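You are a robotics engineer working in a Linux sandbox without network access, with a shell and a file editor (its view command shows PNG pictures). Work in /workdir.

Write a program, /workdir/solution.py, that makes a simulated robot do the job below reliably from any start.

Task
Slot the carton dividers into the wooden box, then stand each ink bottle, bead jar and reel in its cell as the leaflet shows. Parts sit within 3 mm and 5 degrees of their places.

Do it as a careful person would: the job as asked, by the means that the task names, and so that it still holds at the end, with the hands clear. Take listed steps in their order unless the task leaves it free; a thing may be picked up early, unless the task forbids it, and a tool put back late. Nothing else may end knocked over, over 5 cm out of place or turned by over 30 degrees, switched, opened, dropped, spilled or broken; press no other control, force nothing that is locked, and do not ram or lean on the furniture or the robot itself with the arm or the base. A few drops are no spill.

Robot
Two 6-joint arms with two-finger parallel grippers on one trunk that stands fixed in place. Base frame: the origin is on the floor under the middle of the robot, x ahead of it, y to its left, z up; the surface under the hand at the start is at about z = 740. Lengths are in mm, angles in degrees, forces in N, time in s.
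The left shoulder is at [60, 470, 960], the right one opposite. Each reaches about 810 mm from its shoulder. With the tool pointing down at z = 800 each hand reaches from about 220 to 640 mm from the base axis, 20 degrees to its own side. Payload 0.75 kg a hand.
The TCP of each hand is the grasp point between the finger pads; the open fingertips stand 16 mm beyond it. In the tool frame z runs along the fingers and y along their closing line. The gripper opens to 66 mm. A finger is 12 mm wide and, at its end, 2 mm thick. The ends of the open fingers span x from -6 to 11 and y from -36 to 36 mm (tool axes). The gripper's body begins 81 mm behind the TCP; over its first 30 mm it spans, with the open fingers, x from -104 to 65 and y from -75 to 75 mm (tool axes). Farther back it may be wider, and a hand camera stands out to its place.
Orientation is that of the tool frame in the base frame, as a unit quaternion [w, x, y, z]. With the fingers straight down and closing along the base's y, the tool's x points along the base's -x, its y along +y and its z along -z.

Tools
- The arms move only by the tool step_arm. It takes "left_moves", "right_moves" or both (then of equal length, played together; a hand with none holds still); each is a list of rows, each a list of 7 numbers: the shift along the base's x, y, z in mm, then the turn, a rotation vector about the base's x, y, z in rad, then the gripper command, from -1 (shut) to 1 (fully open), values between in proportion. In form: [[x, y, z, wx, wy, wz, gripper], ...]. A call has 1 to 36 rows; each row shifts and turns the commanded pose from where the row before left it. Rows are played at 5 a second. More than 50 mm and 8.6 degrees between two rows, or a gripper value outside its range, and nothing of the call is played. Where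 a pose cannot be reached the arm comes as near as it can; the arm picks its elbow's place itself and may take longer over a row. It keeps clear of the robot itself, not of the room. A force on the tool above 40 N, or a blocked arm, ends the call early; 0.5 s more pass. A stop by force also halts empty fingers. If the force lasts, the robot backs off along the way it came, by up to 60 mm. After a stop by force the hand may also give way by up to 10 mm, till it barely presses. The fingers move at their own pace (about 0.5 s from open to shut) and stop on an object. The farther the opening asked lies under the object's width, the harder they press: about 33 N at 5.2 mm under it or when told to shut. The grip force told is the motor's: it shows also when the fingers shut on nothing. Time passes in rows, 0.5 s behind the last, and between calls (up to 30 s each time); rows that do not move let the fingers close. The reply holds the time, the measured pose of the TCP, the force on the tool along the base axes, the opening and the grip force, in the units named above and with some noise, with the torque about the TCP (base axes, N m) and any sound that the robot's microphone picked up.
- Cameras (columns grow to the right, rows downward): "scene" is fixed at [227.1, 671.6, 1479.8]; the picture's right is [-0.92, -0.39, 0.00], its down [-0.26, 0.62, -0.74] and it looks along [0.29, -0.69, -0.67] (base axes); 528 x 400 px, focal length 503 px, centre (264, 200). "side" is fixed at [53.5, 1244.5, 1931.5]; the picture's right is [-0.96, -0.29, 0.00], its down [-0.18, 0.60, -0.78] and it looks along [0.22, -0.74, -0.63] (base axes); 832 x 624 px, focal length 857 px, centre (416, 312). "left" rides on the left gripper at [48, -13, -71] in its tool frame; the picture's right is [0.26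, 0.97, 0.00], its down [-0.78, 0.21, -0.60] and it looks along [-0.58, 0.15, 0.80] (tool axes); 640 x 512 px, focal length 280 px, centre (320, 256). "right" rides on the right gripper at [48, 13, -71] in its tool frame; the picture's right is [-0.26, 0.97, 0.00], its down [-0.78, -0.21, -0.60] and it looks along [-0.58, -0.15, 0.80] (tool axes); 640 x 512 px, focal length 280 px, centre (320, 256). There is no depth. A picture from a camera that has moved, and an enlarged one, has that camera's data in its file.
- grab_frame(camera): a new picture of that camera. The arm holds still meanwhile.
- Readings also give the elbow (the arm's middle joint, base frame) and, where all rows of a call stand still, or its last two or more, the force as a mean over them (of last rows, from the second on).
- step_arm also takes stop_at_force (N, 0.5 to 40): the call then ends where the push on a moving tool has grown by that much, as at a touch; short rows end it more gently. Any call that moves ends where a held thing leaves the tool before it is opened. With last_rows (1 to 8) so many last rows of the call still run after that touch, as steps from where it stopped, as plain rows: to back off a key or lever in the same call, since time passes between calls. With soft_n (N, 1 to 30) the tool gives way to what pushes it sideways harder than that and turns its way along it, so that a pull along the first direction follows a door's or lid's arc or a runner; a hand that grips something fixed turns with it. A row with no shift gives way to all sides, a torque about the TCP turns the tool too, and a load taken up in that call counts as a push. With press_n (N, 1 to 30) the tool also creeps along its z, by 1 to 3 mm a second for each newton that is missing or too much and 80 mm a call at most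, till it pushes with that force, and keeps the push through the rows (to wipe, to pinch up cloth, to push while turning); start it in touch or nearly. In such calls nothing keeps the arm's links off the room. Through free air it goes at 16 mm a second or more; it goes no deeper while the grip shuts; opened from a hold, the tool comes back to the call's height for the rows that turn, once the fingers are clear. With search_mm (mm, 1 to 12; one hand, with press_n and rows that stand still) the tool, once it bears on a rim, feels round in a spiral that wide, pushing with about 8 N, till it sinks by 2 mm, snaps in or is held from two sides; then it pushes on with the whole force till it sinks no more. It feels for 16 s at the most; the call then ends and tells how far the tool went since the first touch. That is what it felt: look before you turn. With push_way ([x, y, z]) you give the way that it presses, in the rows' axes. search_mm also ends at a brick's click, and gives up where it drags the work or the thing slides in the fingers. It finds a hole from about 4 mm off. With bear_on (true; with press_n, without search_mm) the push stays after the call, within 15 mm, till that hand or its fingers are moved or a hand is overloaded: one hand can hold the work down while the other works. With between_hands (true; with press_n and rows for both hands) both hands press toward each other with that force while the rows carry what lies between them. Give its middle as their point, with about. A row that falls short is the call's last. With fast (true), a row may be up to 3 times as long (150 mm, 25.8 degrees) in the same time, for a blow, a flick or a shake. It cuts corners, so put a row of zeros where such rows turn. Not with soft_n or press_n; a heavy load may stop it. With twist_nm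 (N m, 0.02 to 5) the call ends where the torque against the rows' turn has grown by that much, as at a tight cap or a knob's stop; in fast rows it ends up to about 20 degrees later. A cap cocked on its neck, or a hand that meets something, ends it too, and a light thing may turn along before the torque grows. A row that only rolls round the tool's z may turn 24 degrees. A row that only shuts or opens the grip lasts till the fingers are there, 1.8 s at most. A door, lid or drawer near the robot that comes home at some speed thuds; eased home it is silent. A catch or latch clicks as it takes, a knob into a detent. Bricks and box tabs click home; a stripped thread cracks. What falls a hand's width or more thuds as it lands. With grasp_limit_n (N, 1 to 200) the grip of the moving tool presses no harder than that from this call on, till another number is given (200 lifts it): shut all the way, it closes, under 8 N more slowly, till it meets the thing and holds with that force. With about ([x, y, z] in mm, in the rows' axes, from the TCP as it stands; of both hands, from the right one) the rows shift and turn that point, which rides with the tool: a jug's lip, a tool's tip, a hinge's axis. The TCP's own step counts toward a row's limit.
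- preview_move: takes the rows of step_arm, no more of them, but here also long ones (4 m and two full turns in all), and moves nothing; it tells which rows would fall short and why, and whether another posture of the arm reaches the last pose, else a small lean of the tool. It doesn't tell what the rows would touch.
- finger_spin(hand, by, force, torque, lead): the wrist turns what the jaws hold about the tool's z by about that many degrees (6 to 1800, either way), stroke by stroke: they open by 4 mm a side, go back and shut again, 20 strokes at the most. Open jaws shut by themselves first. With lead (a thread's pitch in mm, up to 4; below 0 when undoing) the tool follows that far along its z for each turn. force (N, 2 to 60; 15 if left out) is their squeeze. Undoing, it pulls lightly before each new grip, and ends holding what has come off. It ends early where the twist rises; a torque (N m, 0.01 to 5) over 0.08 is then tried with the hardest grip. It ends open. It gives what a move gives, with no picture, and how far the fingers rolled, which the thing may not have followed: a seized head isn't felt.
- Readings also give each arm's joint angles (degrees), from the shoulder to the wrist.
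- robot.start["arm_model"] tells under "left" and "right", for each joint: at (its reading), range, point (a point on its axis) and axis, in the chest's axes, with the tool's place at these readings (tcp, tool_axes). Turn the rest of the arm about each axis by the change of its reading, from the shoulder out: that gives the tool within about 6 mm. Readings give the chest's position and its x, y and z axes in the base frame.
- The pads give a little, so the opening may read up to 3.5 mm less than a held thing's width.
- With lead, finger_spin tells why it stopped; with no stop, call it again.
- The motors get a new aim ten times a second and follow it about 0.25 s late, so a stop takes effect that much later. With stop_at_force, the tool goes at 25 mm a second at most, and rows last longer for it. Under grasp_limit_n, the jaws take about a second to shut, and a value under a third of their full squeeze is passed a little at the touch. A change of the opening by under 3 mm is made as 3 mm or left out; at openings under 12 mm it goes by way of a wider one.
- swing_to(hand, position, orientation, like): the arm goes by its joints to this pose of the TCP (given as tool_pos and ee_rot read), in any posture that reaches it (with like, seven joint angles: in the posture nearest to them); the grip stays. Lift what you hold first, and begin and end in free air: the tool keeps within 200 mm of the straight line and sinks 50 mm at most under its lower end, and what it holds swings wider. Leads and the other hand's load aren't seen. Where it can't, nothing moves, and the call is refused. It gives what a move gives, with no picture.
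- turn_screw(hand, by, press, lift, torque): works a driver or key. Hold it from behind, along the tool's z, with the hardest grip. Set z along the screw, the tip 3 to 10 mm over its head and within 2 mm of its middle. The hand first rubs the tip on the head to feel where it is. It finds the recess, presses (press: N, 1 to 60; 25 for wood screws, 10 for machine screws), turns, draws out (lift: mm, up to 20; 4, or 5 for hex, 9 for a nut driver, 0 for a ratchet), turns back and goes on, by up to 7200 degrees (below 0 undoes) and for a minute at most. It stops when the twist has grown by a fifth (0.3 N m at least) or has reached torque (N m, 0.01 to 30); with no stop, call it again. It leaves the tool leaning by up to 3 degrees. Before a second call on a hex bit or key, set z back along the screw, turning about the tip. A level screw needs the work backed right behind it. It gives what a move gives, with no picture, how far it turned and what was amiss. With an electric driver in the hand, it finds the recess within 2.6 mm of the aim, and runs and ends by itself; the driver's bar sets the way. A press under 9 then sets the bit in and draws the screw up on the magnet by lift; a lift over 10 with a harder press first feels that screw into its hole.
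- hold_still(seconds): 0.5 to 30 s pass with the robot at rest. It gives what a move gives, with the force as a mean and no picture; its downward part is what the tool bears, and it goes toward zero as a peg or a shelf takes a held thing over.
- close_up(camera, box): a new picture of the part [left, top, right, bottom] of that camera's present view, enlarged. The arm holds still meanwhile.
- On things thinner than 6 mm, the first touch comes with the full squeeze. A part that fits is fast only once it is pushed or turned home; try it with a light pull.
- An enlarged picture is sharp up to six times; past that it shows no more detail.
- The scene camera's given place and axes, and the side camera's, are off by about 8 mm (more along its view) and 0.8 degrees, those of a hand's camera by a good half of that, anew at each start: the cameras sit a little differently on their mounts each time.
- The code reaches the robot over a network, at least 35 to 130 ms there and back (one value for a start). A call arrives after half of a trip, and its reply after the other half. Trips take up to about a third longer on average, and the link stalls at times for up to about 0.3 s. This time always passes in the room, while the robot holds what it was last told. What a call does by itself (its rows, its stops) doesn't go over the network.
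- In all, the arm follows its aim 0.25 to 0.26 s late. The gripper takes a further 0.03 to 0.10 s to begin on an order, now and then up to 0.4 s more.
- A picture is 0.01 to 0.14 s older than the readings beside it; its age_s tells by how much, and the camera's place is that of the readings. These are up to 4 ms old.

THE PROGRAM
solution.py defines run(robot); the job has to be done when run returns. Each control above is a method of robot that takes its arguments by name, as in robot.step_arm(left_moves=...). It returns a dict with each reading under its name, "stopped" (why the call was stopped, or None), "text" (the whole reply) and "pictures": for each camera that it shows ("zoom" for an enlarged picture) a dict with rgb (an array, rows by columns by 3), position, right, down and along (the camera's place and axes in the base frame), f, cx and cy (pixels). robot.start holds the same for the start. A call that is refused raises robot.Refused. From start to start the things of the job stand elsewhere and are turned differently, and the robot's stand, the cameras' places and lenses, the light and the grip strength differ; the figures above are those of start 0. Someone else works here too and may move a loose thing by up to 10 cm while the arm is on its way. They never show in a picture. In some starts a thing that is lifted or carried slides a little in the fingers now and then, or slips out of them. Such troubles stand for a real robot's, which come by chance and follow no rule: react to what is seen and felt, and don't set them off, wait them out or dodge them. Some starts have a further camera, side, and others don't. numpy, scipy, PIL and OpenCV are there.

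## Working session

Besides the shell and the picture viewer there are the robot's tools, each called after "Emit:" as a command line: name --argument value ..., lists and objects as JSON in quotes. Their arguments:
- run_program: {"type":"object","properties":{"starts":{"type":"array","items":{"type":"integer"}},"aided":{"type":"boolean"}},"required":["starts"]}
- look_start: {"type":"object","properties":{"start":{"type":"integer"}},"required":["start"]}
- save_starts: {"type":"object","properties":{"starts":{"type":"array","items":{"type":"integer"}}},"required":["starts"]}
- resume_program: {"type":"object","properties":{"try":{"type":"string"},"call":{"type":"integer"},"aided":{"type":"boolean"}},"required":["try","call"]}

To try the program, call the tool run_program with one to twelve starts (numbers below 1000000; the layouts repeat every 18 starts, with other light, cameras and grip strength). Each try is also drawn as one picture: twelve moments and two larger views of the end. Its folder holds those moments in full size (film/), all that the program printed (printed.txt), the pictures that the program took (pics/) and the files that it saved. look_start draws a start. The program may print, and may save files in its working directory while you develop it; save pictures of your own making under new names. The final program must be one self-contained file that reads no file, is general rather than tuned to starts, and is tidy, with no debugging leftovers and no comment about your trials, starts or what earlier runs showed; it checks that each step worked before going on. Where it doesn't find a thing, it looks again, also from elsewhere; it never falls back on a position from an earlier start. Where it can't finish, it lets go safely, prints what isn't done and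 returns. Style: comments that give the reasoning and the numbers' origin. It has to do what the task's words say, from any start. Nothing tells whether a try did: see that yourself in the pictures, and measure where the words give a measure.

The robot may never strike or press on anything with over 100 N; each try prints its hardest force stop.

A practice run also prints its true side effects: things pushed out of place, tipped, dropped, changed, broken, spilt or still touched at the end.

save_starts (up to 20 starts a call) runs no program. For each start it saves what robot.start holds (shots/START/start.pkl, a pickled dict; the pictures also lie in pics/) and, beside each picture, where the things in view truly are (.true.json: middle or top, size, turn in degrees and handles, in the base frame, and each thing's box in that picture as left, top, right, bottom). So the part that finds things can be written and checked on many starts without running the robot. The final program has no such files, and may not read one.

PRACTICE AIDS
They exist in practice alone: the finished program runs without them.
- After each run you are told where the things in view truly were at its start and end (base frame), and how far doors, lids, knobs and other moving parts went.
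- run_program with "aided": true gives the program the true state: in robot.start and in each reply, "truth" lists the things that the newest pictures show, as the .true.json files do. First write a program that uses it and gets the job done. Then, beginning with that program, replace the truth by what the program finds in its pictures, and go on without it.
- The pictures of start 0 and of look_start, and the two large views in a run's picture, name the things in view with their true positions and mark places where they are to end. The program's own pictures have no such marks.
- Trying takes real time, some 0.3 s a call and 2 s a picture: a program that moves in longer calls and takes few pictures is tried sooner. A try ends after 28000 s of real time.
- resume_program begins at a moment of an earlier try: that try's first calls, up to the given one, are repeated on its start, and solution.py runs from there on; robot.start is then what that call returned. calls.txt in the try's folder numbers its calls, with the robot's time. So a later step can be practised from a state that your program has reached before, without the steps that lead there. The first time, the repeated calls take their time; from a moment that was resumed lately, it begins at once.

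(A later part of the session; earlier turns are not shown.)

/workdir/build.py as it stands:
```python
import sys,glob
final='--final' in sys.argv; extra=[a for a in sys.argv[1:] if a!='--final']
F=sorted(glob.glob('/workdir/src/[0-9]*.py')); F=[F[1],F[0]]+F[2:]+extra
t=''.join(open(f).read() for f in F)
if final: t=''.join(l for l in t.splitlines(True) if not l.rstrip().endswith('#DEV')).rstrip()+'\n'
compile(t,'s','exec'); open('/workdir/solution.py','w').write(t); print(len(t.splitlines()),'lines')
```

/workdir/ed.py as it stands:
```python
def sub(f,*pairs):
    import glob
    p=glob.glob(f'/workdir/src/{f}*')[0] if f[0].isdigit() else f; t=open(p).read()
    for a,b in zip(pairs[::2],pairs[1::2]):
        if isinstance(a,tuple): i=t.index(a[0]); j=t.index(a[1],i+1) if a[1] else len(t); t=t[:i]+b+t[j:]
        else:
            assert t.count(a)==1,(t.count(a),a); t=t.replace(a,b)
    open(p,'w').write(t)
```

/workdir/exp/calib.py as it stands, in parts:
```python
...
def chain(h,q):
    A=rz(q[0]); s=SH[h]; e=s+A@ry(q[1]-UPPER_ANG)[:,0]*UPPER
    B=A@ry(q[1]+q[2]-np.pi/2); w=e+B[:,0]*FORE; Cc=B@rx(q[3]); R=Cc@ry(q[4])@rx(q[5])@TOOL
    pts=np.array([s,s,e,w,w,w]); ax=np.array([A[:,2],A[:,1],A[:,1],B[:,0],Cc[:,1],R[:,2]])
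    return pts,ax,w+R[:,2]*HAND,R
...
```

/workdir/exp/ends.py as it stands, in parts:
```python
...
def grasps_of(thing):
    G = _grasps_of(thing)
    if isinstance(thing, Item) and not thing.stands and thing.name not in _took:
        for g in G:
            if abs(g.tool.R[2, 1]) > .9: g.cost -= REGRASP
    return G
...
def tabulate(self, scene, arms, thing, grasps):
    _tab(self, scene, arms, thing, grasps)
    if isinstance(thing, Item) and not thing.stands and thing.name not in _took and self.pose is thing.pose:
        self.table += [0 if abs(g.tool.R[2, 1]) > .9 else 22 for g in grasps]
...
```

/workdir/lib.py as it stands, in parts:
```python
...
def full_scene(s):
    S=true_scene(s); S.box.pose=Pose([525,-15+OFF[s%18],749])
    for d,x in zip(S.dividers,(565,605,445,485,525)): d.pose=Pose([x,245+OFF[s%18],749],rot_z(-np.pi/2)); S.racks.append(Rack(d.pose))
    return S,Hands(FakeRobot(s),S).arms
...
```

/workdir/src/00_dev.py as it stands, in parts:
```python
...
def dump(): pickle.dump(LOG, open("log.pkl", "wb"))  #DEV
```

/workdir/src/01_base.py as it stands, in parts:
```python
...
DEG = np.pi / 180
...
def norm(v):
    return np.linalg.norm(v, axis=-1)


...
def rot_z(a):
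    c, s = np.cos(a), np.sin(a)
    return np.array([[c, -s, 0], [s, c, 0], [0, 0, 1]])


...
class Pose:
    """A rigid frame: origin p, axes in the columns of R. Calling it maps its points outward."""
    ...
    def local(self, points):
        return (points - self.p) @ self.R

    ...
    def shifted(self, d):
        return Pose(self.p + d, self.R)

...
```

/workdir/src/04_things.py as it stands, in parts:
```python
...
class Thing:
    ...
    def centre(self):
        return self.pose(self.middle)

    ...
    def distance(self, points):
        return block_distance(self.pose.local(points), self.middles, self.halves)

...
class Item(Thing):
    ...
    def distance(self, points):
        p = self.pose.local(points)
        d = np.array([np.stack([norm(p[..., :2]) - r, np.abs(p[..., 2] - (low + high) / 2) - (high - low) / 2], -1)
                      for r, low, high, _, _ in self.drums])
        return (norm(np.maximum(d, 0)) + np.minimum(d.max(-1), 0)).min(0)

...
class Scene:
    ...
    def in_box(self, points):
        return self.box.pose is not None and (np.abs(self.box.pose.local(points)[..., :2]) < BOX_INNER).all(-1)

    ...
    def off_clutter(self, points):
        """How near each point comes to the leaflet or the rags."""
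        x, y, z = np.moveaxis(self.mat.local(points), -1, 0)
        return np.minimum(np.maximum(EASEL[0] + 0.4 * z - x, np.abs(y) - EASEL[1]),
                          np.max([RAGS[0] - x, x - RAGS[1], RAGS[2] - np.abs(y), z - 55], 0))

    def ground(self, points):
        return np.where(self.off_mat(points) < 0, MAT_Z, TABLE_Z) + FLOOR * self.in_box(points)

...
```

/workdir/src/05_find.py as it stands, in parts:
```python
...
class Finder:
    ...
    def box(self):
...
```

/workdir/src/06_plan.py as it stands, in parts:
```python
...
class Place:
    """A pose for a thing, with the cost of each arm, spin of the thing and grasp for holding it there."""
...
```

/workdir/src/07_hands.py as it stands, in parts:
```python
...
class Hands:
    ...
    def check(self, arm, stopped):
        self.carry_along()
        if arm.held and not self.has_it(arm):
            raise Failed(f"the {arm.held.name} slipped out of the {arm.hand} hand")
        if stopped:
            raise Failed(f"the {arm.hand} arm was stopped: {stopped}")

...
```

```bash
cd /workdir; cp -r src keep/src_020; cat > exp/t34.py <<'E'
from lib import *
import time
rng=np.random.default_rng(int(sys.argv[1])); n=bad=0; out=[]
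for s in range(int(sys.argv[1]),18,2):
    S,arms=full_scene(s)
    for d in S.dividers: d.pose=S.box.pose@d.home
    P0={i:i.pose for i in S.items}
    for it in S.items:
        if P0[it] is None: continue
        k=0; tries=0
        while k<5 and tries<200:
            tries+=1
            for i in S.items: i.pose=P0[i]
            c=it.centre+rot_z(rng.uniform(0,6.28))@X*rng.uniform(55,100); R=rot_z(rng.uniform(-1.2,1.2))@it.pose.R
            pose=Pose(c-R@it.middle,R); H=pose(it.hull)
            g=S.ground(H)
            if np.ptp(g)>0 or S.in_box(c): continue
            pose=pose.shifted(Z*(g[0]-H[:,2].min())); H=pose(it.hull)
            if S.distance(H,it).min()<4 or S.off_clutter(H).min()<0 or c[0]<230: continue
            k+=1; n+=1
            for i in S.items: i.pose=None
            it.pose=pose; P=Place(pose); G=grasps_of(it); P.tabulate(S,arms,it,G)
            while True:
                a,sp,g=np.unravel_index(P.table.argmin(),P.table.shape)
                if P.check(a,g): break
            if not np.isfinite(P.table.min()):
                bad+=1; out.append((s,it.name,pose.p,pose.R)); print(s,it.name,it.stands,it.centre.round(),S.mat.local(it.centre).round(),min(norm((it.centre-a.chain.shoulder)[:2]) for a in arms).round(), '' if it.stands else round(np.arctan2(R[1,2],R[0,2])/DEG),flush=True)
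print(bad,n); pickle.dump(out,open(f'/tmp/bad{sys.argv[1]}.pkl','wb'))
E
(./py exp/t34.py 0 > /tmp/a0 2>&1 &  ./py exp/t34.py 1 > /tmp/a1 2>&1; wait); cat /tmp/a0 /tmp/a1
```

```text
4 green bottle False [ 816. -299.  756.] [ 271. -284.    7.] 775.0 64
4 green bottle False [ 799. -340.  756.] [ 254. -325.    7.] 750.0 47
6 green bottle False [ 828. -323.  756.] [ 283. -307.    7.] 781.0 -21
6 green bottle False [ 789. -374.  756.] [ 244. -359.    7.] 735.0 48
6 green bottle False [ 779. -256.  756.] [ 235. -241.    7.] 750.0 -34
6 green bottle False [ 805. -378.  756.] [ 260. -363.    7.] 750.0 -22
14 grey reel False [ 812. -329.  756.] [ 268. -363.    7.] 765.0 15
14 grey reel False [ 830. -327.  756.] [ 285. -362.    7.] 783.0 -30
14 grey reel False [ 795. -286.  756.] [ 250. -320.    7.] 758.0 -62
9 520
1 blue bottle False [ 797. -234.  756.] [ 252. -269.    7.] 773.0 -31
1 blue bottle False [ 835. -291.  756.] [ 291. -326.    7.] 796.0 39
11 green bottle False [ 800. -483.  756.] [ 255. -418.    7.] 740.0 67
11 green bottle False [ 763. -491.  756.] [ 219. -425.    7.] 704.0 52
13 white reel True [ 749. -134.  766.] [ 204. -218.   17.] 767.0 
17 teal jar True [676.   9. 772.] [131.  24.  24.] 769.0 
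17 grey reel False [ 803. -290.  756.] [ 259. -274.    7.] 765.0 -1
17 grey reel False [ 825. -397.  756.] [ 280. -382.    7.] 768.0 31
17 grey reel False [ 779. -291.  756.] [ 234. -275.    7.] 741.0 -59
17 grey reel False [ 812. -409.  756.] [ 267. -393.    7.] 754.0 25
17 grey reel False [ 802. -369.  756.] [ 257. -353.    7.] 749.0 63
11 520
```

```bash
cd /workdir; sed -i '/print("\\n" \* 3000)  #DEV/d' src/09_job.py; ./py - <<'E'
from ed import sub
sub('09','''    print("Not in place: "''','''    print(" " * 3000)  #DEV
    print("Not in place: "''')
E
python3 build.py
```

```text
2280 lines
```

Emit:
run_program --starts '[140,141,142,143,144,145,146,147,148,150,155,157]'

```text
start 140: the program ran to its end; ended at 1049 s after 729 calls; force stops 0; side effects: none; picture: runs/021_start140/film.png
truly, at the start (base frame, mm): long divider middle [565.0, 295.0, 760.0], turned -90.0 degrees; long divider middle [605.0, 295.0, 760.0], turned -90.0 degrees; short divider middle [445.0, 295.0, 760.0], turned -90.0 degrees; short divider middle [485.0, 295.0, 760.0], turned -90.0 degrees; short divider middle [525.0, 295.0, 760.0], turned -90.0 degrees; red ink bottle middle [605.0, -187.0, 778.0], turned -99.0 degrees; yellow ink bottle middle [376.0, -67.0, 769.0], turned -166.0 degrees; green ink bottle middle [527.0, -297.0, 778.0], turned 99.0 degrees; blue ink bottle middle [588.0, -271.0, 778.0], turned -158.0 degrees; pink bead jar middle [409.0, -156.0, 772.0], turned -90.0 degrees; teal bead jar middle [669.0, 30.0, 772.0], turned -124.0 degrees; purple bead jar middle [510.0, -187.0, 772.0], turned -90.0 degrees; orange bead jar middle [644.0, 91.0, 772.0], turned -112.0 degrees; white thread reel middle [566.0, -97.0, 775.0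], turned 48.0 degrees; brown thread reel middle [639.0, -87.0, 775.0], turned 165.0 degrees; grey thread reel middle [734.0, -308.0, 756.0], turned 90.0 degrees
truly, at the end (base frame, mm): long divider middle [502.0, 35.0, 765.0], turned -90.0 degrees; long divider middle [547.0, 35.0, 765.0], turned -90.0 degrees; short divider middle [525.0, 80.0, 765.0], turned 0.0 degrees; short divider middle [525.0, 35.0, 765.0], turned 0.0 degrees; short divider middle [525.0, -10.0, 765.0], turned 0.0 degrees; red ink bottle middle [570.0, 104.0, 783.0], turned 87.0 degrees; yellow ink bottle middle [571.0, 58.0, 783.0], turned -124.0 degrees; green ink bottle middle [569.0, 11.0, 783.0], turned -148.0 degrees; blue ink bottle middle [569.0, -33.0, 783.0], turned -68.0 degrees; pink bead jar middle [524.0, 103.0, 777.0], turned -97.0 degrees; teal bead jar middle [524.0, 57.0, 777.0], turned -155.0 degrees; purple bead jar middle [525.0, 13.0, 777.0], turned 111.0 degrees; orange bead jar middle [524.0, -32.0, 777.0], turned -130.0 degrees; white thread reel middle [480.0, 104.0, 780.0], turned 108.0 degrees; brown thread reel middle [480.0, 58.0, 780.0], turned 177.0 degrees; grey thread reel middle [479.0, 13.0, 780.0], turned -154.0 degrees
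                                                                                                                                                                                                                                                                                                                                                                                                                                                                                                                                                                                                                                                                                                                                                                                                                                                                                                                                                                                                                                                                                                                                                                                                                                                                                                                                                                                                                                                                                                                                                                                                                                                                                                                                                                                                                                                                                                                                                                                                                                                                                                                                                                                                                                                                                                                                                                                                                                                                                                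                                                                           
All parts are in place.

start 141: the program ran to its end; ended at 1189 s after 735 calls; force stops 0; side effects: none; picture: runs/021_start141/film.png
truly, at the start (base frame, mm): long divider middle [565.0, 245.0, 760.0], turned -90.0 degrees; long divider middle [605.0, 245.0, 760.0], turned -90.0 degrees; short divider middle [445.0, 245.0, 760.0], turned -90.0 degrees; short divider middle [485.0, 245.0, 760.0], turned -90.0 degrees; short divider middle [525.0, 245.0, 760.0], turned -90.0 degrees; red ink bottle middle [580.0, -237.0, 778.0], turned -90.0 degrees; yellow ink bottle middle [340.0, -88.0, 769.0], turned -88.0 degrees; green ink bottle middle [625.0, -392.0, 778.0], turned -6.0 degrees; blue ink bottle middle [571.0, -354.0, 778.0], turned -153.0 degrees; pink bead jar middle [302.0, -227.0, 763.0], turned -18.0 degrees; teal bead jar middle [646.0, -129.0, 772.0], turned 1.0 degrees; purple bead jar middle [510.0, -237.0, 772.0], turned -90.0 degrees; orange bead jar middle [580.0, -175.0, 772.0], turned -90.0 degrees; white thread reel middle [650.0, -237.0, 775.0], turned -90.0 degrees; brown thread reel middle [631.0, -61.0, 775.0], turned 26.0 degrees; grey thread reel middle [663.0, -312.0, 775.0], turned -7.0 degrees
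truly, at the end (base frame, mm): long divider middle [608.0, 279.0, 769.0], turned -91.0 degrees; long divider middle [549.0, -13.0, 765.0], turned 88.0 degrees; short divider middle [446.0, 245.0, 760.0], turned -90.0 degrees; short divider middle [486.0, 245.0, 760.0], turned -90.0 degrees; short divider middle [526.0, 245.0, 760.0], turned -90.0 degrees; red ink bottle middle [581.0, -237.0, 778.0], turned -90.0 degrees; yellow ink bottle middle [340.0, -88.0, 769.0], turned -88.0 degrees; green ink bottle middle [625.0, -392.0, 778.0], turned -6.0 degrees; blue ink bottle middle [571.0, -354.0, 778.0], turned -153.0 degrees; pink bead jar middle [302.0, -227.0, 763.0], turned -18.0 degrees; teal bead jar middle [647.0, -129.0, 772.0], turned 1.0 degrees; purple bead jar middle [511.0, -237.0, 772.0], turned -90.0 degrees; orange bead jar middle [581.0, -175.0, 772.0], turned -90.0 degrees; white thread reel middle [651.0, -237.0, 775.0], turned -90.0 degrees; brown thread reel middle [632.0, -61.0, 775.0], turned 26.0 degrees; grey thread reel middle [664.0, -312.0, 775.0], turned -7.0 degrees
                                                                                                                                                                                                                                                                                                                                                                                                                                                                                                                                                                                                                                                                                                                                                                                                                                                                                                                                                                                                                                                                                                                                                                                                                                                                                                                                  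                                                                                                                                                                                                                                                                                                                                                                                                                                                                                                                                                                                                                                                                                                                                                                                                                                                                                                                                                                                                                                       
Not in place: long divider, short divider, short divider, short divider, yellow bottle, green bottle, red bottle, blue bottle, teal jar, purple jar, pink jar, orange jar, brown reel, grey reel, white reel, black reel.

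start 142: the program ran to its end; ended at 1067 s after 825 calls; force stops 0; side effects: none; picture: runs/021_start142/film.png
truly, at the start (base frame, mm): long divider middle [565.0, 145.0, 760.0], turned -90.0 degrees; long divider middle [605.0, 145.0, 760.0], turned -90.0 degrees; short divider middle [445.0, 145.0, 760.0], turned -90.0 degrees; short divider middle [485.0, 145.0, 760.0], turned -90.0 degrees; short divider middle [525.0, 145.0, 760.0], turned -90.0 degrees; red ink bottle middle [604.0, -256.0, 778.0], turned 52.0 degrees; yellow ink bottle middle [399.0, -220.0, 778.0], turned 72.0 degrees; green ink bottle middle [599.0, -458.0, 778.0], turned -173.0 degrees; blue ink bottle middle [526.0, -439.0, 778.0], turned -170.0 degrees; pink bead jar middle [429.0, -311.0, 772.0], turned 64.0 degrees; teal bead jar middle [665.0, -242.0, 772.0], turned 36.0 degrees; purple bead jar middle [506.0, -262.0, 772.0], turned 162.0 degrees; orange bead jar middle [662.0, -162.0, 772.0], turned 33.0 degrees; white thread reel middle [509.0, -345.0, 775.0], turned 78.0 degrees; brown thread reel middle [599.0, 16.0, 775.0], turned -57.0 degrees; grey thread reel middle [655.0, -403.0, 775.0], turned -27.0 degrees
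truly, at the end (base frame, mm): long divider middle [499.0, -115.0, 765.0], turned -92.0 degrees; long divider middle [544.0, -117.0, 765.0], turned -92.0 degrees; short divider middle [523.0, -71.0, 765.0], turned -2.0 degrees; short divider middle [521.0, -116.0, 765.0], turned 178.0 degrees; short divider middle [519.0, -161.0, 765.0], turned 178.0 degrees; red ink bottle middle [568.0, -51.0, 783.0], turned 12.0 degrees; yellow ink bottle middle [566.0, -95.0, 783.0], turned -3.0 degrees; green ink bottle middle [565.0, -139.0, 783.0], turned 179.0 degrees; blue ink bottle middle [564.0, -184.0, 783.0], turned 161.0 degrees; pink bead jar middle [525.0, -47.0, 777.0], turned 25.0 degrees; teal bead jar middle [522.0, -92.0, 777.0], turned 8.0 degrees; purple bead jar middle [520.0, -138.0, 777.0], turned -159.0 degrees; orange bead jar middle [519.0, -184.0, 777.0], turned 84.0 degrees; white thread reel middle [479.0, -46.0, 780.0], turned 80.0 degrees; brown thread reel middle [477.0, -91.0, 780.0], turned -43.0 degrees; grey thread reel middle [476.0, -137.0, 780.0], turned 89.0 degrees
                                                                                                                                                                                                                                                                                                                                                                                                                                                                                                                                                                                                                                                                                                                                                                                                                                                                                                                                                                                                                                                                                                                                                                                                                                                                                                                                     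                                                                                                                                                                                                                                                                                                                                                                                                                                                                                                                                                                                                                                                                                                                                                                                                                                                                                                                                                                                                                                                                                                                                                                                                                                      
All parts are in place.

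start 143: the program ran to its end; ended at 937 s after 660 calls; force stops 0; side effects: none; picture: runs/021_start143/film.png
truly, at the start (base frame, mm): long divider middle [565.0, 245.0, 760.0], turned -90.0 degrees; long divider middle [605.0, 245.0, 760.0], turned -90.0 degrees; short divider middle [445.0, 245.0, 760.0], turned -90.0 degrees; short divider middle [485.0, 245.0, 760.0], turned -90.0 degrees; short divider middle [525.0, 245.0, 760.0], turned -90.0 degrees; red ink bottle middle [682.0, -151.0, 778.0], turned -147.0 degrees; yellow ink bottle middle [305.0, -112.0, 769.0], turned -47.0 degrees; green ink bottle middle [632.0, -331.0, 778.0], turned 107.0 degrees; blue ink bottle middle [528.0, -329.0, 778.0], turned -54.0 degrees; pink bead jar middle [315.0, -307.0, 763.0], turned 0.0 degrees; teal bead jar middle [666.0, -60.0, 772.0], turned 39.0 degrees; purple bead jar middle [510.0, -237.0, 772.0], turned -90.0 degrees; orange bead jar middle [614.0, -157.0, 772.0], turned 143.0 degrees; white thread reel middle [650.0, -237.0, 775.0], turned -90.0 degrees; brown thread reel middle [510.0, -175.0, 775.0], turned -90.0 degrees; grey thread reel middle [734.0, -359.0, 756.0], turned -91.0 degrees
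truly, at the end (base frame, mm): long divider middle [547.0, -15.0, 765.0], turned -90.0 degrees; long divider middle [502.0, -15.0, 765.0], turned -90.0 degrees; short divider middle [525.0, 31.0, 765.0], turned 0.0 degrees; short divider middle [525.0, -15.0, 765.0], turned 0.0 degrees; short divider middle [525.0, -60.0, 765.0], turned 0.0 degrees; red ink bottle middle [569.0, 52.0, 783.0], turned -98.0 degrees; yellow ink bottle middle [569.0, 9.0, 783.0], turned 31.0 degrees; green ink bottle middle [570.0, -37.0, 783.0], turned -145.0 degrees; blue ink bottle middle [570.0, -82.0, 783.0], turned -60.0 degrees; pink bead jar middle [525.0, 52.0, 777.0], turned -85.0 degrees; teal bead jar middle [525.0, 9.0, 777.0], turned 15.0 degrees; purple bead jar middle [525.0, -37.0, 777.0], turned -103.0 degrees; orange bead jar middle [524.0, -83.0, 777.0], turned -168.0 degrees; white thread reel middle [480.0, 52.0, 780.0], turned -30.0 degrees; brown thread reel middle [479.0, 9.0, 780.0], turned -60.0 degrees; grey thread reel middle [479.0, -37.0, 780.0], turned -128.0 degrees
                                                                                                                                                                                                                                                                                                                                                                                                                                                                                                                                                                                                                                                                                                                                                                                                                                                                                                                                                                                                                                                                                                                                                                                                                                                                                                                                                    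                                                                                                                                                                                                                                                                                                                                                                                                                                                                                                                                                                                                                                                                                                                                                                                                                                                                                                                                                                                                                                                                                                                                                                                                                       
All parts are in place.

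start 144: the program ran to its end; ended at 995 s after 721 calls; force stops 0; side effects: none; picture: runs/021_start144/film.png
truly, at the start (base frame, mm): long divider middle [565.0, 245.0, 760.0], turned -90.0 degrees; long divider middle [605.0, 245.0, 760.0], turned -90.0 degrees; short divider middle [445.0, 245.0, 760.0], turned -90.0 degrees; short divider middle [485.0, 245.0, 760.0], turned -90.0 degrees; short divider middle [525.0, 245.0, 760.0], turned -90.0 degrees; red ink bottle middle [661.0, -35.0, 778.0], turned 47.0 degrees; yellow ink bottle middle [328.0, -9.0, 769.0], turned 44.0 degrees; green ink bottle middle [623.0, -328.0, 778.0], turned 136.0 degrees; blue ink bottle middle [507.0, -339.0, 778.0], turned 79.0 degrees; pink bead jar middle [408.0, -285.0, 772.0], turned 169.0 degrees; teal bead jar middle [681.0, 141.0, 772.0], turned -166.0 degrees; purple bead jar middle [651.0, -133.0, 772.0], turned 159.0 degrees; orange bead jar middle [635.0, 84.0, 772.0], turned 15.0 degrees; white thread reel middle [648.0, -197.0, 775.0], turned 157.0 degrees; brown thread reel middle [532.0, -235.0, 775.0], turned 127.0 degrees; grey thread reel middle [685.0, -364.0, 775.0], turned -20.0 degrees
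truly, at the end (base frame, mm): long divider middle [501.0, -16.0, 765.0], turned -91.0 degrees; long divider middle [546.0, -16.0, 765.0], turned -91.0 degrees; short divider middle [524.0, 29.0, 765.0], turned -1.0 degrees; short divider middle [523.0, -16.0, 765.0], turned -1.0 degrees; short divider middle [522.0, -61.0, 765.0], turned 179.0 degrees; red ink bottle middle [569.0, 50.0, 783.0], turned 72.0 degrees; yellow ink bottle middle [568.0, 6.0, 783.0], turned -9.0 degrees; green ink bottle middle [569.0, -38.0, 783.0], turned 134.0 degrees; blue ink bottle middle [567.0, -85.0, 783.0], turned 67.0 degrees; pink bead jar middle [524.0, 52.0, 777.0], turned 109.0 degrees; teal bead jar middle [523.0, 6.0, 777.0], turned -166.0 degrees; purple bead jar middle [523.0, -38.0, 777.0], turned -143.0 degrees; orange bead jar middle [522.0, -83.0, 777.0], turned -164.0 degrees; white thread reel middle [479.0, 52.0, 780.0], turned -142.0 degrees; brown thread reel middle [479.0, 7.0, 780.0], turned 92.0 degrees; grey thread reel middle [477.0, -37.0, 780.0], turned 16.0 degrees
                                                                                                                                                                                                                                                                                                                                                                                                                                                                                                                                                                                                                                                                                                                                                                                                                                                                                                                                                                                                                                                                                                                                                                                                                                                                                                                                                   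                                                                                                                                                                                                                                                                                                                                                                                                                                                                                                                                                                                                                                                                                                                                                                                                                                                                                                                                                                                                                                                                                                                                                                                                                        
All parts are in place.

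start 145: the program ran to its end; ended at 1001 s after 725 calls; force stops 0; side effects: none; picture: runs/021_start145/film.png
truly, at the start (base frame, mm): long divider middle [565.0, 295.0, 760.0], turned -90.0 degrees; long divider middle [605.0, 295.0, 760.0], turned -90.0 degrees; short divider middle [445.0, 295.0, 760.0], turned -90.0 degrees; short divider middle [485.0, 295.0, 760.0], turned -90.0 degrees; short divider middle [525.0, 295.0, 760.0], turned -90.0 degrees; red ink bottle middle [650.0, -119.0, 778.0], turned -6.0 degrees; yellow ink bottle middle [317.0, 88.0, 769.0], turned 128.0 degrees; green ink bottle middle [684.0, -220.0, 778.0], turned 99.0 degrees; blue ink bottle middle [747.0, -275.0, 756.0], turned 89.0 degrees; pink bead jar middle [428.0, -206.0, 772.0], turned 17.0 degrees; teal bead jar middle [636.0, 75.0, 772.0], turned 101.0 degrees; purple bead jar middle [524.0, -183.0, 772.0], turned 24.0 degrees; orange bead jar middle [580.0, -125.0, 772.0], turned -90.0 degrees; white thread reel middle [637.0, -33.0, 775.0], turned -70.0 degrees; brown thread reel middle [656.0, 25.0, 775.0], turned -101.0 degrees; grey thread reel middle [522.0, -281.0, 775.0], turned 74.0 degrees
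truly, at the end (base frame, mm): long divider middle [547.0, 36.0, 765.0], turned -90.0 degrees; long divider middle [502.0, 36.0, 765.0], turned -90.0 degrees; short divider middle [524.0, 81.0, 765.0], turned -180.0 degrees; short divider middle [525.0, 35.0, 765.0], turned 0.0 degrees; short divider middle [525.0, -10.0, 765.0], turned 0.0 degrees; red ink bottle middle [570.0, 103.0, 783.0], turned -69.0 degrees; yellow ink bottle middle [570.0, 59.0, 783.0], turned 26.0 degrees; green ink bottle middle [570.0, 15.0, 783.0], turned 82.0 degrees; blue ink bottle middle [569.0, -33.0, 783.0], turned 171.0 degrees; pink bead jar middle [524.0, 103.0, 777.0], turned -110.0 degrees; teal bead jar middle [523.0, 59.0, 777.0], turned 155.0 degrees; purple bead jar middle [525.0, 13.0, 777.0], turned -30.0 degrees; orange bead jar middle [524.0, -32.0, 777.0], turned -47.0 degrees; white thread reel middle [479.0, 104.0, 780.0], turned -40.0 degrees; brown thread reel middle [479.0, 58.0, 780.0], turned 20.0 degrees; grey thread reel middle [480.0, 13.0, 780.0], turned -154.0 degrees
                                                                                                                                                                                                                                                                                                                                                                                                                                                                                                                                                                                                                                                                                                                                                                                                                                                                                                                                                                                                                                                                                                                                                                                                                                                                                                                                                    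                                                                                                                                                                                                                                                                                                                                                                                                                                                                                                                                                                                                                                                                                                                                                                                                                                                                                                                                                                                                                                                                                                                                                                                                                       
All parts are in place.

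start 146: the program ran to its end; ended at 1024 s after 686 calls; force stops 0; side effects: none; picture: runs/021_start146/film.png
truly, at the start (base frame, mm): long divider middle [565.0, 345.0, 760.0], turned -90.0 degrees; long divider middle [605.0, 345.0, 760.0], turned -90.0 degrees; short divider middle [445.0, 345.0, 760.0], turned -90.0 degrees; short divider middle [485.0, 345.0, 760.0], turned -90.0 degrees; short divider middle [525.0, 345.0, 760.0], turned -90.0 degrees; red ink bottle middle [669.0, -140.0, 778.0], turned -46.0 degrees; yellow ink bottle middle [340.0, -92.0, 756.0], turned 87.0 degrees; green ink bottle middle [625.0, -333.0, 756.0], turned -180.0 degrees; blue ink bottle middle [610.0, -225.0, 778.0], turned -92.0 degrees; pink bead jar middle [466.0, -279.0, 772.0], turned 48.0 degrees; teal bead jar middle [500.0, -118.0, 772.0], turned -18.0 degrees; purple bead jar middle [631.0, 108.0, 772.0], turned 16.0 degrees; orange bead jar middle [631.0, 216.0, 772.0], turned -155.0 degrees; white thread reel middle [556.0, -61.0, 775.0], turned 87.0 degrees; brown thread reel middle [670.0, 34.0, 775.0], turned 131.0 degrees; grey thread reel middle [539.0, -262.0, 775.0], turned 33.0 degrees
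truly, at the end (base frame, mm): long divider middle [547.0, 85.0, 765.0], turned 90.0 degrees; long divider middle [502.0, 85.0, 765.0], turned -90.0 degrees; short divider middle [525.0, 130.0, 765.0], turned 0.0 degrees; short divider middle [525.0, 85.0, 765.0], turned 1.0 degrees; short divider middle [525.0, 40.0, 765.0], turned 0.0 degrees; red ink bottle middle [570.0, 152.0, 783.0], turned -22.0 degrees; yellow ink bottle middle [570.0, 109.0, 783.0], turned -153.0 degrees; green ink bottle middle [570.0, 63.0, 783.0], turned -75.0 degrees; blue ink bottle middle [571.0, 17.0, 783.0], turned -39.0 degrees; pink bead jar middle [524.0, 152.0, 777.0], turned 29.0 degrees; teal bead jar middle [525.0, 107.0, 777.0], turned 59.0 degrees; purple bead jar middle [525.0, 61.0, 777.0], turned -28.0 degrees; orange bead jar middle [524.0, 17.0, 777.0], turned 137.0 degrees; white thread reel middle [479.0, 151.0, 780.0], turned 50.0 degrees; brown thread reel middle [479.0, 107.0, 780.0], turned 159.0 degrees; grey thread reel middle [481.0, 62.0, 780.0], turned 139.0 degrees
                                                                                                                                                                                                                                                                                                                                                                                                                                                                                                                                                                                                                                                                                                                                                                                                                                                                                                                                                                                                                                                                                                                                                                                                                                                                                                                                                        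                                                                                                                                                                                                                                                                                                                                                                                                                                                                                                                                                                                                                                                                                                                                                                                                                                                                                                                                                                                                                                                                                                                                                                                                                   
All parts are in place.

start 147: the program ran to its end; ended at 1151 s after 747 calls; force stops 0; side effects: none; picture: runs/021_start147/film.png
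truly, at the start (base frame, mm): long divider middle [565.0, 245.0, 760.0], turned -90.0 degrees; long divider middle [605.0, 245.0, 760.0], turned -90.0 degrees; short divider middle [445.0, 245.0, 760.0], turned -90.0 degrees; short divider middle [485.0, 245.0, 760.0], turned -90.0 degrees; short divider middle [525.0, 245.0, 760.0], turned -90.0 degrees; red ink bottle middle [634.0, -244.0, 778.0], turned -15.0 degrees; yellow ink bottle middle [351.0, -138.0, 756.0], turned 87.0 degrees; green ink bottle middle [569.0, -440.0, 756.0], turned -180.0 degrees; blue ink bottle middle [509.0, -365.0, 778.0], turned -109.0 degrees; pink bead jar middle [343.0, -285.0, 757.0], turned 92.0 degrees; teal bead jar middle [672.0, -145.0, 772.0], turned 135.0 degrees; purple bead jar middle [510.0, -237.0, 772.0], turned -90.0 degrees; orange bead jar middle [658.0, 116.0, 772.0], turned 60.0 degrees; white thread reel middle [659.0, -78.0, 775.0], turned 58.0 degrees; brown thread reel middle [510.0, -175.0, 775.0], turned -90.0 degrees; grey thread reel middle [654.0, -366.0, 775.0], turned 155.0 degrees
truly, at the end (base frame, mm): long divider middle [503.0, -14.0, 765.0], turned -90.0 degrees; long divider middle [548.0, -14.0, 765.0], turned -90.0 degrees; short divider middle [525.0, 31.0, 765.0], turned 180.0 degrees; short divider middle [525.0, -14.0, 765.0], turned 0.0 degrees; short divider middle [525.0, -59.0, 765.0], turned 0.0 degrees; red ink bottle middle [569.0, 52.0, 783.0], turned -53.0 degrees; yellow ink bottle middle [570.0, 6.0, 783.0], turned 27.0 degrees; green ink bottle middle [570.0, -36.0, 783.0], turned 4.0 degrees; blue ink bottle middle [569.0, -83.0, 783.0], turned -141.0 degrees; pink bead jar middle [525.0, 53.0, 777.0], turned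 122.0 degrees; teal bead jar middle [525.0, 9.0, 777.0], turned 158.0 degrees; purple bead jar middle [525.0, -36.0, 777.0], turned -97.0 degrees; orange bead jar middle [525.0, -82.0, 777.0], turned 38.0 degrees; white thread reel middle [480.0, 53.0, 780.0], turned 86.0 degrees; brown thread reel middle [480.0, 9.0, 780.0], turned -61.0 degrees; grey thread reel middle [481.0, -36.0, 780.0], turned -164.0 degrees
                                                                                                                                                                                                                                                                                                                                                                                                                                                                                                                                                                                                                                                                                                                                                                                                                                                                                                                                                                                                                                                                                                                                                                                                                                                                                                                                                                                                                                                                                                                                                                                                                                                                                                                                                                                                                                                                                                                                                                                                                                                            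                                                                                                                                                                                                                                                                                                                                                                                                                                                                                                               
All parts are in place.

start 148: the program ran to its end; ended at 985 s after 689 calls; force stops 0; side effects: none; picture: runs/021_start148/film.png
truly, at the start (base frame, mm): long divider middle [565.0, 245.0, 760.0], turned -90.0 degrees; long divider middle [605.0, 245.0, 760.0], turned -90.0 degrees; short divider middle [445.0, 245.0, 760.0], turned -90.0 degrees; short divider middle [485.0, 245.0, 760.0], turned -90.0 degrees; short divider middle [525.0, 245.0, 760.0], turned -90.0 degrees; red ink bottle middle [633.0, -76.0, 778.0], turned 160.0 degrees; yellow ink bottle middle [292.0, -79.0, 769.0], turned -37.0 degrees; green ink bottle middle [739.0, -353.0, 756.0], turned -89.0 degrees; blue ink bottle middle [604.0, -272.0, 778.0], turned -47.0 degrees; pink bead jar middle [480.0, -291.0, 772.0], turned 178.0 degrees; teal bead jar middle [647.0, 46.0, 772.0], turned 143.0 degrees; purple bead jar middle [510.0, -237.0, 772.0], turned -90.0 degrees; orange bead jar middle [673.0, -176.0, 772.0], turned -121.0 degrees; white thread reel middle [662.0, -242.0, 775.0], turned -122.0 degrees; brown thread reel middle [546.0, -183.0, 775.0], turned 92.0 degrees; grey thread reel middle [530.0, -360.0, 775.0], turned -162.0 degrees
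truly, at the end (base frame, mm): long divider middle [500.0, -14.0, 765.0], turned -90.0 degrees; long divider middle [545.0, -14.0, 765.0], turned -90.0 degrees; short divider middle [523.0, 31.0, 765.0], turned 0.0 degrees; short divider middle [523.0, -14.0, 765.0], turned 180.0 degrees; short divider middle [523.0, -59.0, 765.0], turned 0.0 degrees; red ink bottle middle [568.0, 53.0, 783.0], turned 159.0 degrees; yellow ink bottle middle [566.0, 9.0, 783.0], turned 64.0 degrees; green ink bottle middle [568.0, -37.0, 783.0], turned -80.0 degrees; blue ink bottle middle [567.0, -82.0, 783.0], turned -28.0 degrees; pink bead jar middle [523.0, 54.0, 777.0], turned -22.0 degrees; teal bead jar middle [523.0, 9.0, 777.0], turned 170.0 degrees; purple bead jar middle [523.0, -37.0, 777.0], turned -91.0 degrees; orange bead jar middle [521.0, -82.0, 777.0], turned -81.0 degrees; white thread reel middle [478.0, 53.0, 780.0], turned -63.0 degrees; brown thread reel middle [478.0, 9.0, 780.0], turned 121.0 degrees; grey thread reel middle [478.0, -37.0, 780.0], turned -122.0 degrees
                                                                                                                                                                                                                                                                                                                                                                                                                                                                                                                                                                                                                                                                                                                                                                                                                                                                                                                                                                                                                                                                                                                                                                                                                                                                                                                                                    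                                                                                                                                                                                                                                                                                                                                                                                                                                                                                                                                                                                                                                                                                                                                                                                                                                                                                                                                                                                                                                                                                                                                                                                                                       
All parts are in place.

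start 150: the program ran to its end; ended at 1021 s after 687 calls; force stops 0; side effects: none; picture: runs/021_start150/film.png
truly, at the start (base frame, mm): long divider middle [565.0, 245.0, 760.0], turned -90.0 degrees; long divider middle [605.0, 245.0, 760.0], turned -90.0 degrees; short divider middle [445.0, 245.0, 760.0], turned -90.0 degrees; short divider middle [485.0, 245.0, 760.0], turned -90.0 degrees; short divider middle [525.0, 245.0, 760.0], turned -90.0 degrees; red ink bottle middle [650.0, -60.0, 778.0], turned 122.0 degrees; yellow ink bottle middle [335.0, -30.0, 769.0], turned 140.0 degrees; green ink bottle middle [748.0, -309.0, 756.0], turned -88.0 degrees; blue ink bottle middle [599.0, -261.0, 778.0], turned 74.0 degrees; pink bead jar middle [377.0, -255.0, 763.0], turned -98.0 degrees; teal bead jar middle [637.0, -143.0, 772.0], turned 43.0 degrees; purple bead jar middle [510.0, -237.0, 772.0], turned -90.0 degrees; orange bead jar middle [580.0, -175.0, 772.0], turned -90.0 degrees; white thread reel middle [650.0, -237.0, 775.0], turned -90.0 degrees; brown thread reel middle [664.0, 20.0, 775.0], turned 148.0 degrees; grey thread reel middle [676.0, -377.0, 775.0], turned 178.0 degrees
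truly, at the end (base frame, mm): long divider middle [503.0, -15.0, 765.0], turned -90.0 degrees; long divider middle [548.0, -14.0, 765.0], turned -90.0 degrees; short divider middle [525.0, 31.0, 765.0], turned 0.0 degrees; short divider middle [526.0, -15.0, 765.0], turned -180.0 degrees; short divider middle [525.0, -59.0, 765.0], turned 0.0 degrees; red ink bottle middle [570.0, 54.0, 783.0], turned 153.0 degrees; yellow ink bottle middle [570.0, 8.0, 783.0], turned -117.0 degrees; green ink bottle middle [570.0, -37.0, 783.0], turned 120.0 degrees; blue ink bottle middle [571.0, -82.0, 783.0], turned 44.0 degrees; pink bead jar middle [525.0, 53.0, 777.0], turned -116.0 degrees; teal bead jar middle [525.0, 7.0, 777.0], turned 68.0 degrees; purple bead jar middle [526.0, -37.0, 777.0], turned -108.0 degrees; orange bead jar middle [526.0, -82.0, 777.0], turned -41.0 degrees; white thread reel middle [481.0, 53.0, 780.0], turned -78.0 degrees; brown thread reel middle [480.0, 8.0, 780.0], turned -170.0 degrees; grey thread reel middle [481.0, -37.0, 780.0], turned -134.0 degrees
                                                                                                                                                                                                                                                                                                                                                                                                                                                                                                                                                                                                                                                                                                                                                                                                                                                                                                                                                                                                                                                                                                                                                                                                                                                                                                                                                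                                                                                                                                                                                                                                                                                                                                                                                                                                                                                                                                                                                                                                                                                                                                                                                                                                                                                                                                                                                                                                                                                                                                                                                                                           
All parts are in place.

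start 155: the program ran to its end; ended at 950 s after 718 calls; force stops 0; side effects: none; picture: runs/021_start155/film.png
truly, at the start (base frame, mm): long divider middle [565.0, 195.0, 760.0], turned -90.0 degrees; long divider middle [605.0, 195.0, 760.0], turned -90.0 degrees; short divider middle [445.0, 195.0, 760.0], turned -90.0 degrees; short divider middle [485.0, 195.0, 760.0], turned -90.0 degrees; short divider middle [525.0, 195.0, 760.0], turned -90.0 degrees; red ink bottle middle [630.0, -79.0, 778.0], turned 9.0 degrees; yellow ink bottle middle [400.0, -194.0, 778.0], turned -80.0 degrees; green ink bottle middle [740.0, -415.0, 756.0], turned -84.0 degrees; blue ink bottle middle [536.0, -395.0, 778.0], turned -26.0 degrees; pink bead jar middle [473.0, -334.0, 772.0], turned 106.0 degrees; teal bead jar middle [635.0, -235.0, 772.0], turned 167.0 degrees; purple bead jar middle [660.0, -157.0, 772.0], turned 139.0 degrees; orange bead jar middle [580.0, -225.0, 772.0], turned -90.0 degrees; white thread reel middle [650.0, -287.0, 775.0], turned -90.0 degrees; brown thread reel middle [510.0, -225.0, 775.0], turned -90.0 degrees; grey thread reel middle [640.0, -420.0, 775.0], turned -28.0 degrees
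truly, at the end (base frame, mm): long divider middle [548.0, -66.0, 765.0], turned -91.0 degrees; long divider middle [503.0, -65.0, 765.0], turned -91.0 degrees; short divider middle [526.0, -20.0, 765.0], turned 0.0 degrees; short divider middle [525.0, -65.0, 765.0], turned -1.0 degrees; short divider middle [525.0, -110.0, 765.0], turned 179.0 degrees; red ink bottle middle [571.0, 2.0, 783.0], turned 20.0 degrees; yellow ink bottle middle [571.0, -43.0, 783.0], turned -117.0 degrees; green ink bottle middle [569.0, -89.0, 783.0], turned -117.0 degrees; blue ink bottle middle [569.0, -134.0, 783.0], turned -3.0 degrees; pink bead jar middle [526.0, 3.0, 777.0], turned 99.0 degrees; teal bead jar middle [525.0, -43.0, 777.0], turned -127.0 degrees; purple bead jar middle [524.0, -87.0, 777.0], turned 152.0 degrees; orange bead jar middle [523.0, -133.0, 777.0], turned -43.0 degrees; white thread reel middle [481.0, 2.0, 780.0], turned -37.0 degrees; brown thread reel middle [480.0, -42.0, 780.0], turned -78.0 degrees; grey thread reel middle [480.0, -88.0, 780.0], turned 14.0 degrees
                                                                                                                                                                                                                                                                                                                                                                                                                                                                                                                                                                                                                                                                                                                                                                                                                                                                                                                                                                                                                                                                                                                                                                                                                                                                                                                                             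                                                                                                                                                                                                                                                                                                                                                                                                                                                                                                                                                                                                                                                                                                                                                                                                                                                                                                                                                                                                                                                                                                                                                                                                                              
All parts are in place.

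start 157: the program ran to its end; ended at 1028 s after 742 calls; force stops 0; side effects: none; picture: runs/021_start157/film.png
truly, at the start (base frame, mm): long divider middle [565.0, 345.0, 760.0], turned -90.0 degrees; long divider middle [605.0, 345.0, 760.0], turned -90.0 degrees; short divider middle [445.0, 345.0, 760.0], turned -90.0 degrees; short divider middle [485.0, 345.0, 760.0], turned -90.0 degrees; short divider middle [525.0, 345.0, 760.0], turned -90.0 degrees; red ink bottle middle [653.0, 55.0, 778.0], turned -155.0 degrees; yellow ink bottle middle [282.0, 55.0, 769.0], turned -106.0 degrees; green ink bottle middle [634.0, -239.0, 778.0], turned -106.0 degrees; blue ink bottle middle [560.0, -152.0, 778.0], turned -165.0 degrees; pink bead jar middle [351.0, -282.0, 757.0], turned -90.0 degrees; teal bead jar middle [665.0, -38.0, 772.0], turned -40.0 degrees; purple bead jar middle [510.0, -137.0, 772.0], turned -90.0 degrees; orange bead jar middle [673.0, 200.0, 772.0], turned -32.0 degrees; white thread reel middle [650.0, -137.0, 775.0], turned -90.0 degrees; brown thread reel middle [510.0, -75.0, 775.0], turned -90.0 degrees; grey thread reel middle [593.0, -334.0, 756.0], turned -180.0 degrees
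truly, at the end (base frame, mm): long divider middle [546.0, 84.0, 765.0], turned -90.0 degrees; long divider middle [501.0, 85.0, 765.0], turned -90.0 degrees; short divider middle [524.0, 130.0, 765.0], turned 0.0 degrees; short divider middle [524.0, 85.0, 765.0], turned 180.0 degrees; short divider middle [523.0, 39.0, 765.0], turned 0.0 degrees; red ink bottle middle [569.0, 153.0, 783.0], turned -125.0 degrees; yellow ink bottle middle [568.0, 108.0, 783.0], turned 49.0 degrees; green ink bottle middle [567.0, 62.0, 783.0], turned -60.0 degrees; blue ink bottle middle [569.0, 17.0, 783.0], turned -105.0 degrees; pink bead jar middle [524.0, 152.0, 777.0], turned 111.0 degrees; teal bead jar middle [523.0, 108.0, 777.0], turned -28.0 degrees; purple bead jar middle [524.0, 62.0, 777.0], turned -47.0 degrees; orange bead jar middle [522.0, 17.0, 777.0], turned -74.0 degrees; white thread reel middle [479.0, 152.0, 780.0], turned 7.0 degrees; brown thread reel middle [479.0, 107.0, 780.0], turned -48.0 degrees; grey thread reel middle [479.0, 63.0, 780.0], turned -82.0 degrees
                                                                                                                                                                                                                                                                                                                                                                                                                                                                                                                                                                                                                                                                                                                                                                                                                                                                                                                                                                                                                                                                                                                                                                                                                                                                                                                                                    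                                                                                                                                                                                                                                                                                                                                                                                                                                                                                                                                                                                                                                                                                                                                                                                                                                                                                                                                                                                                                                                                                                                                                                                                                       
All parts are in place.
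```

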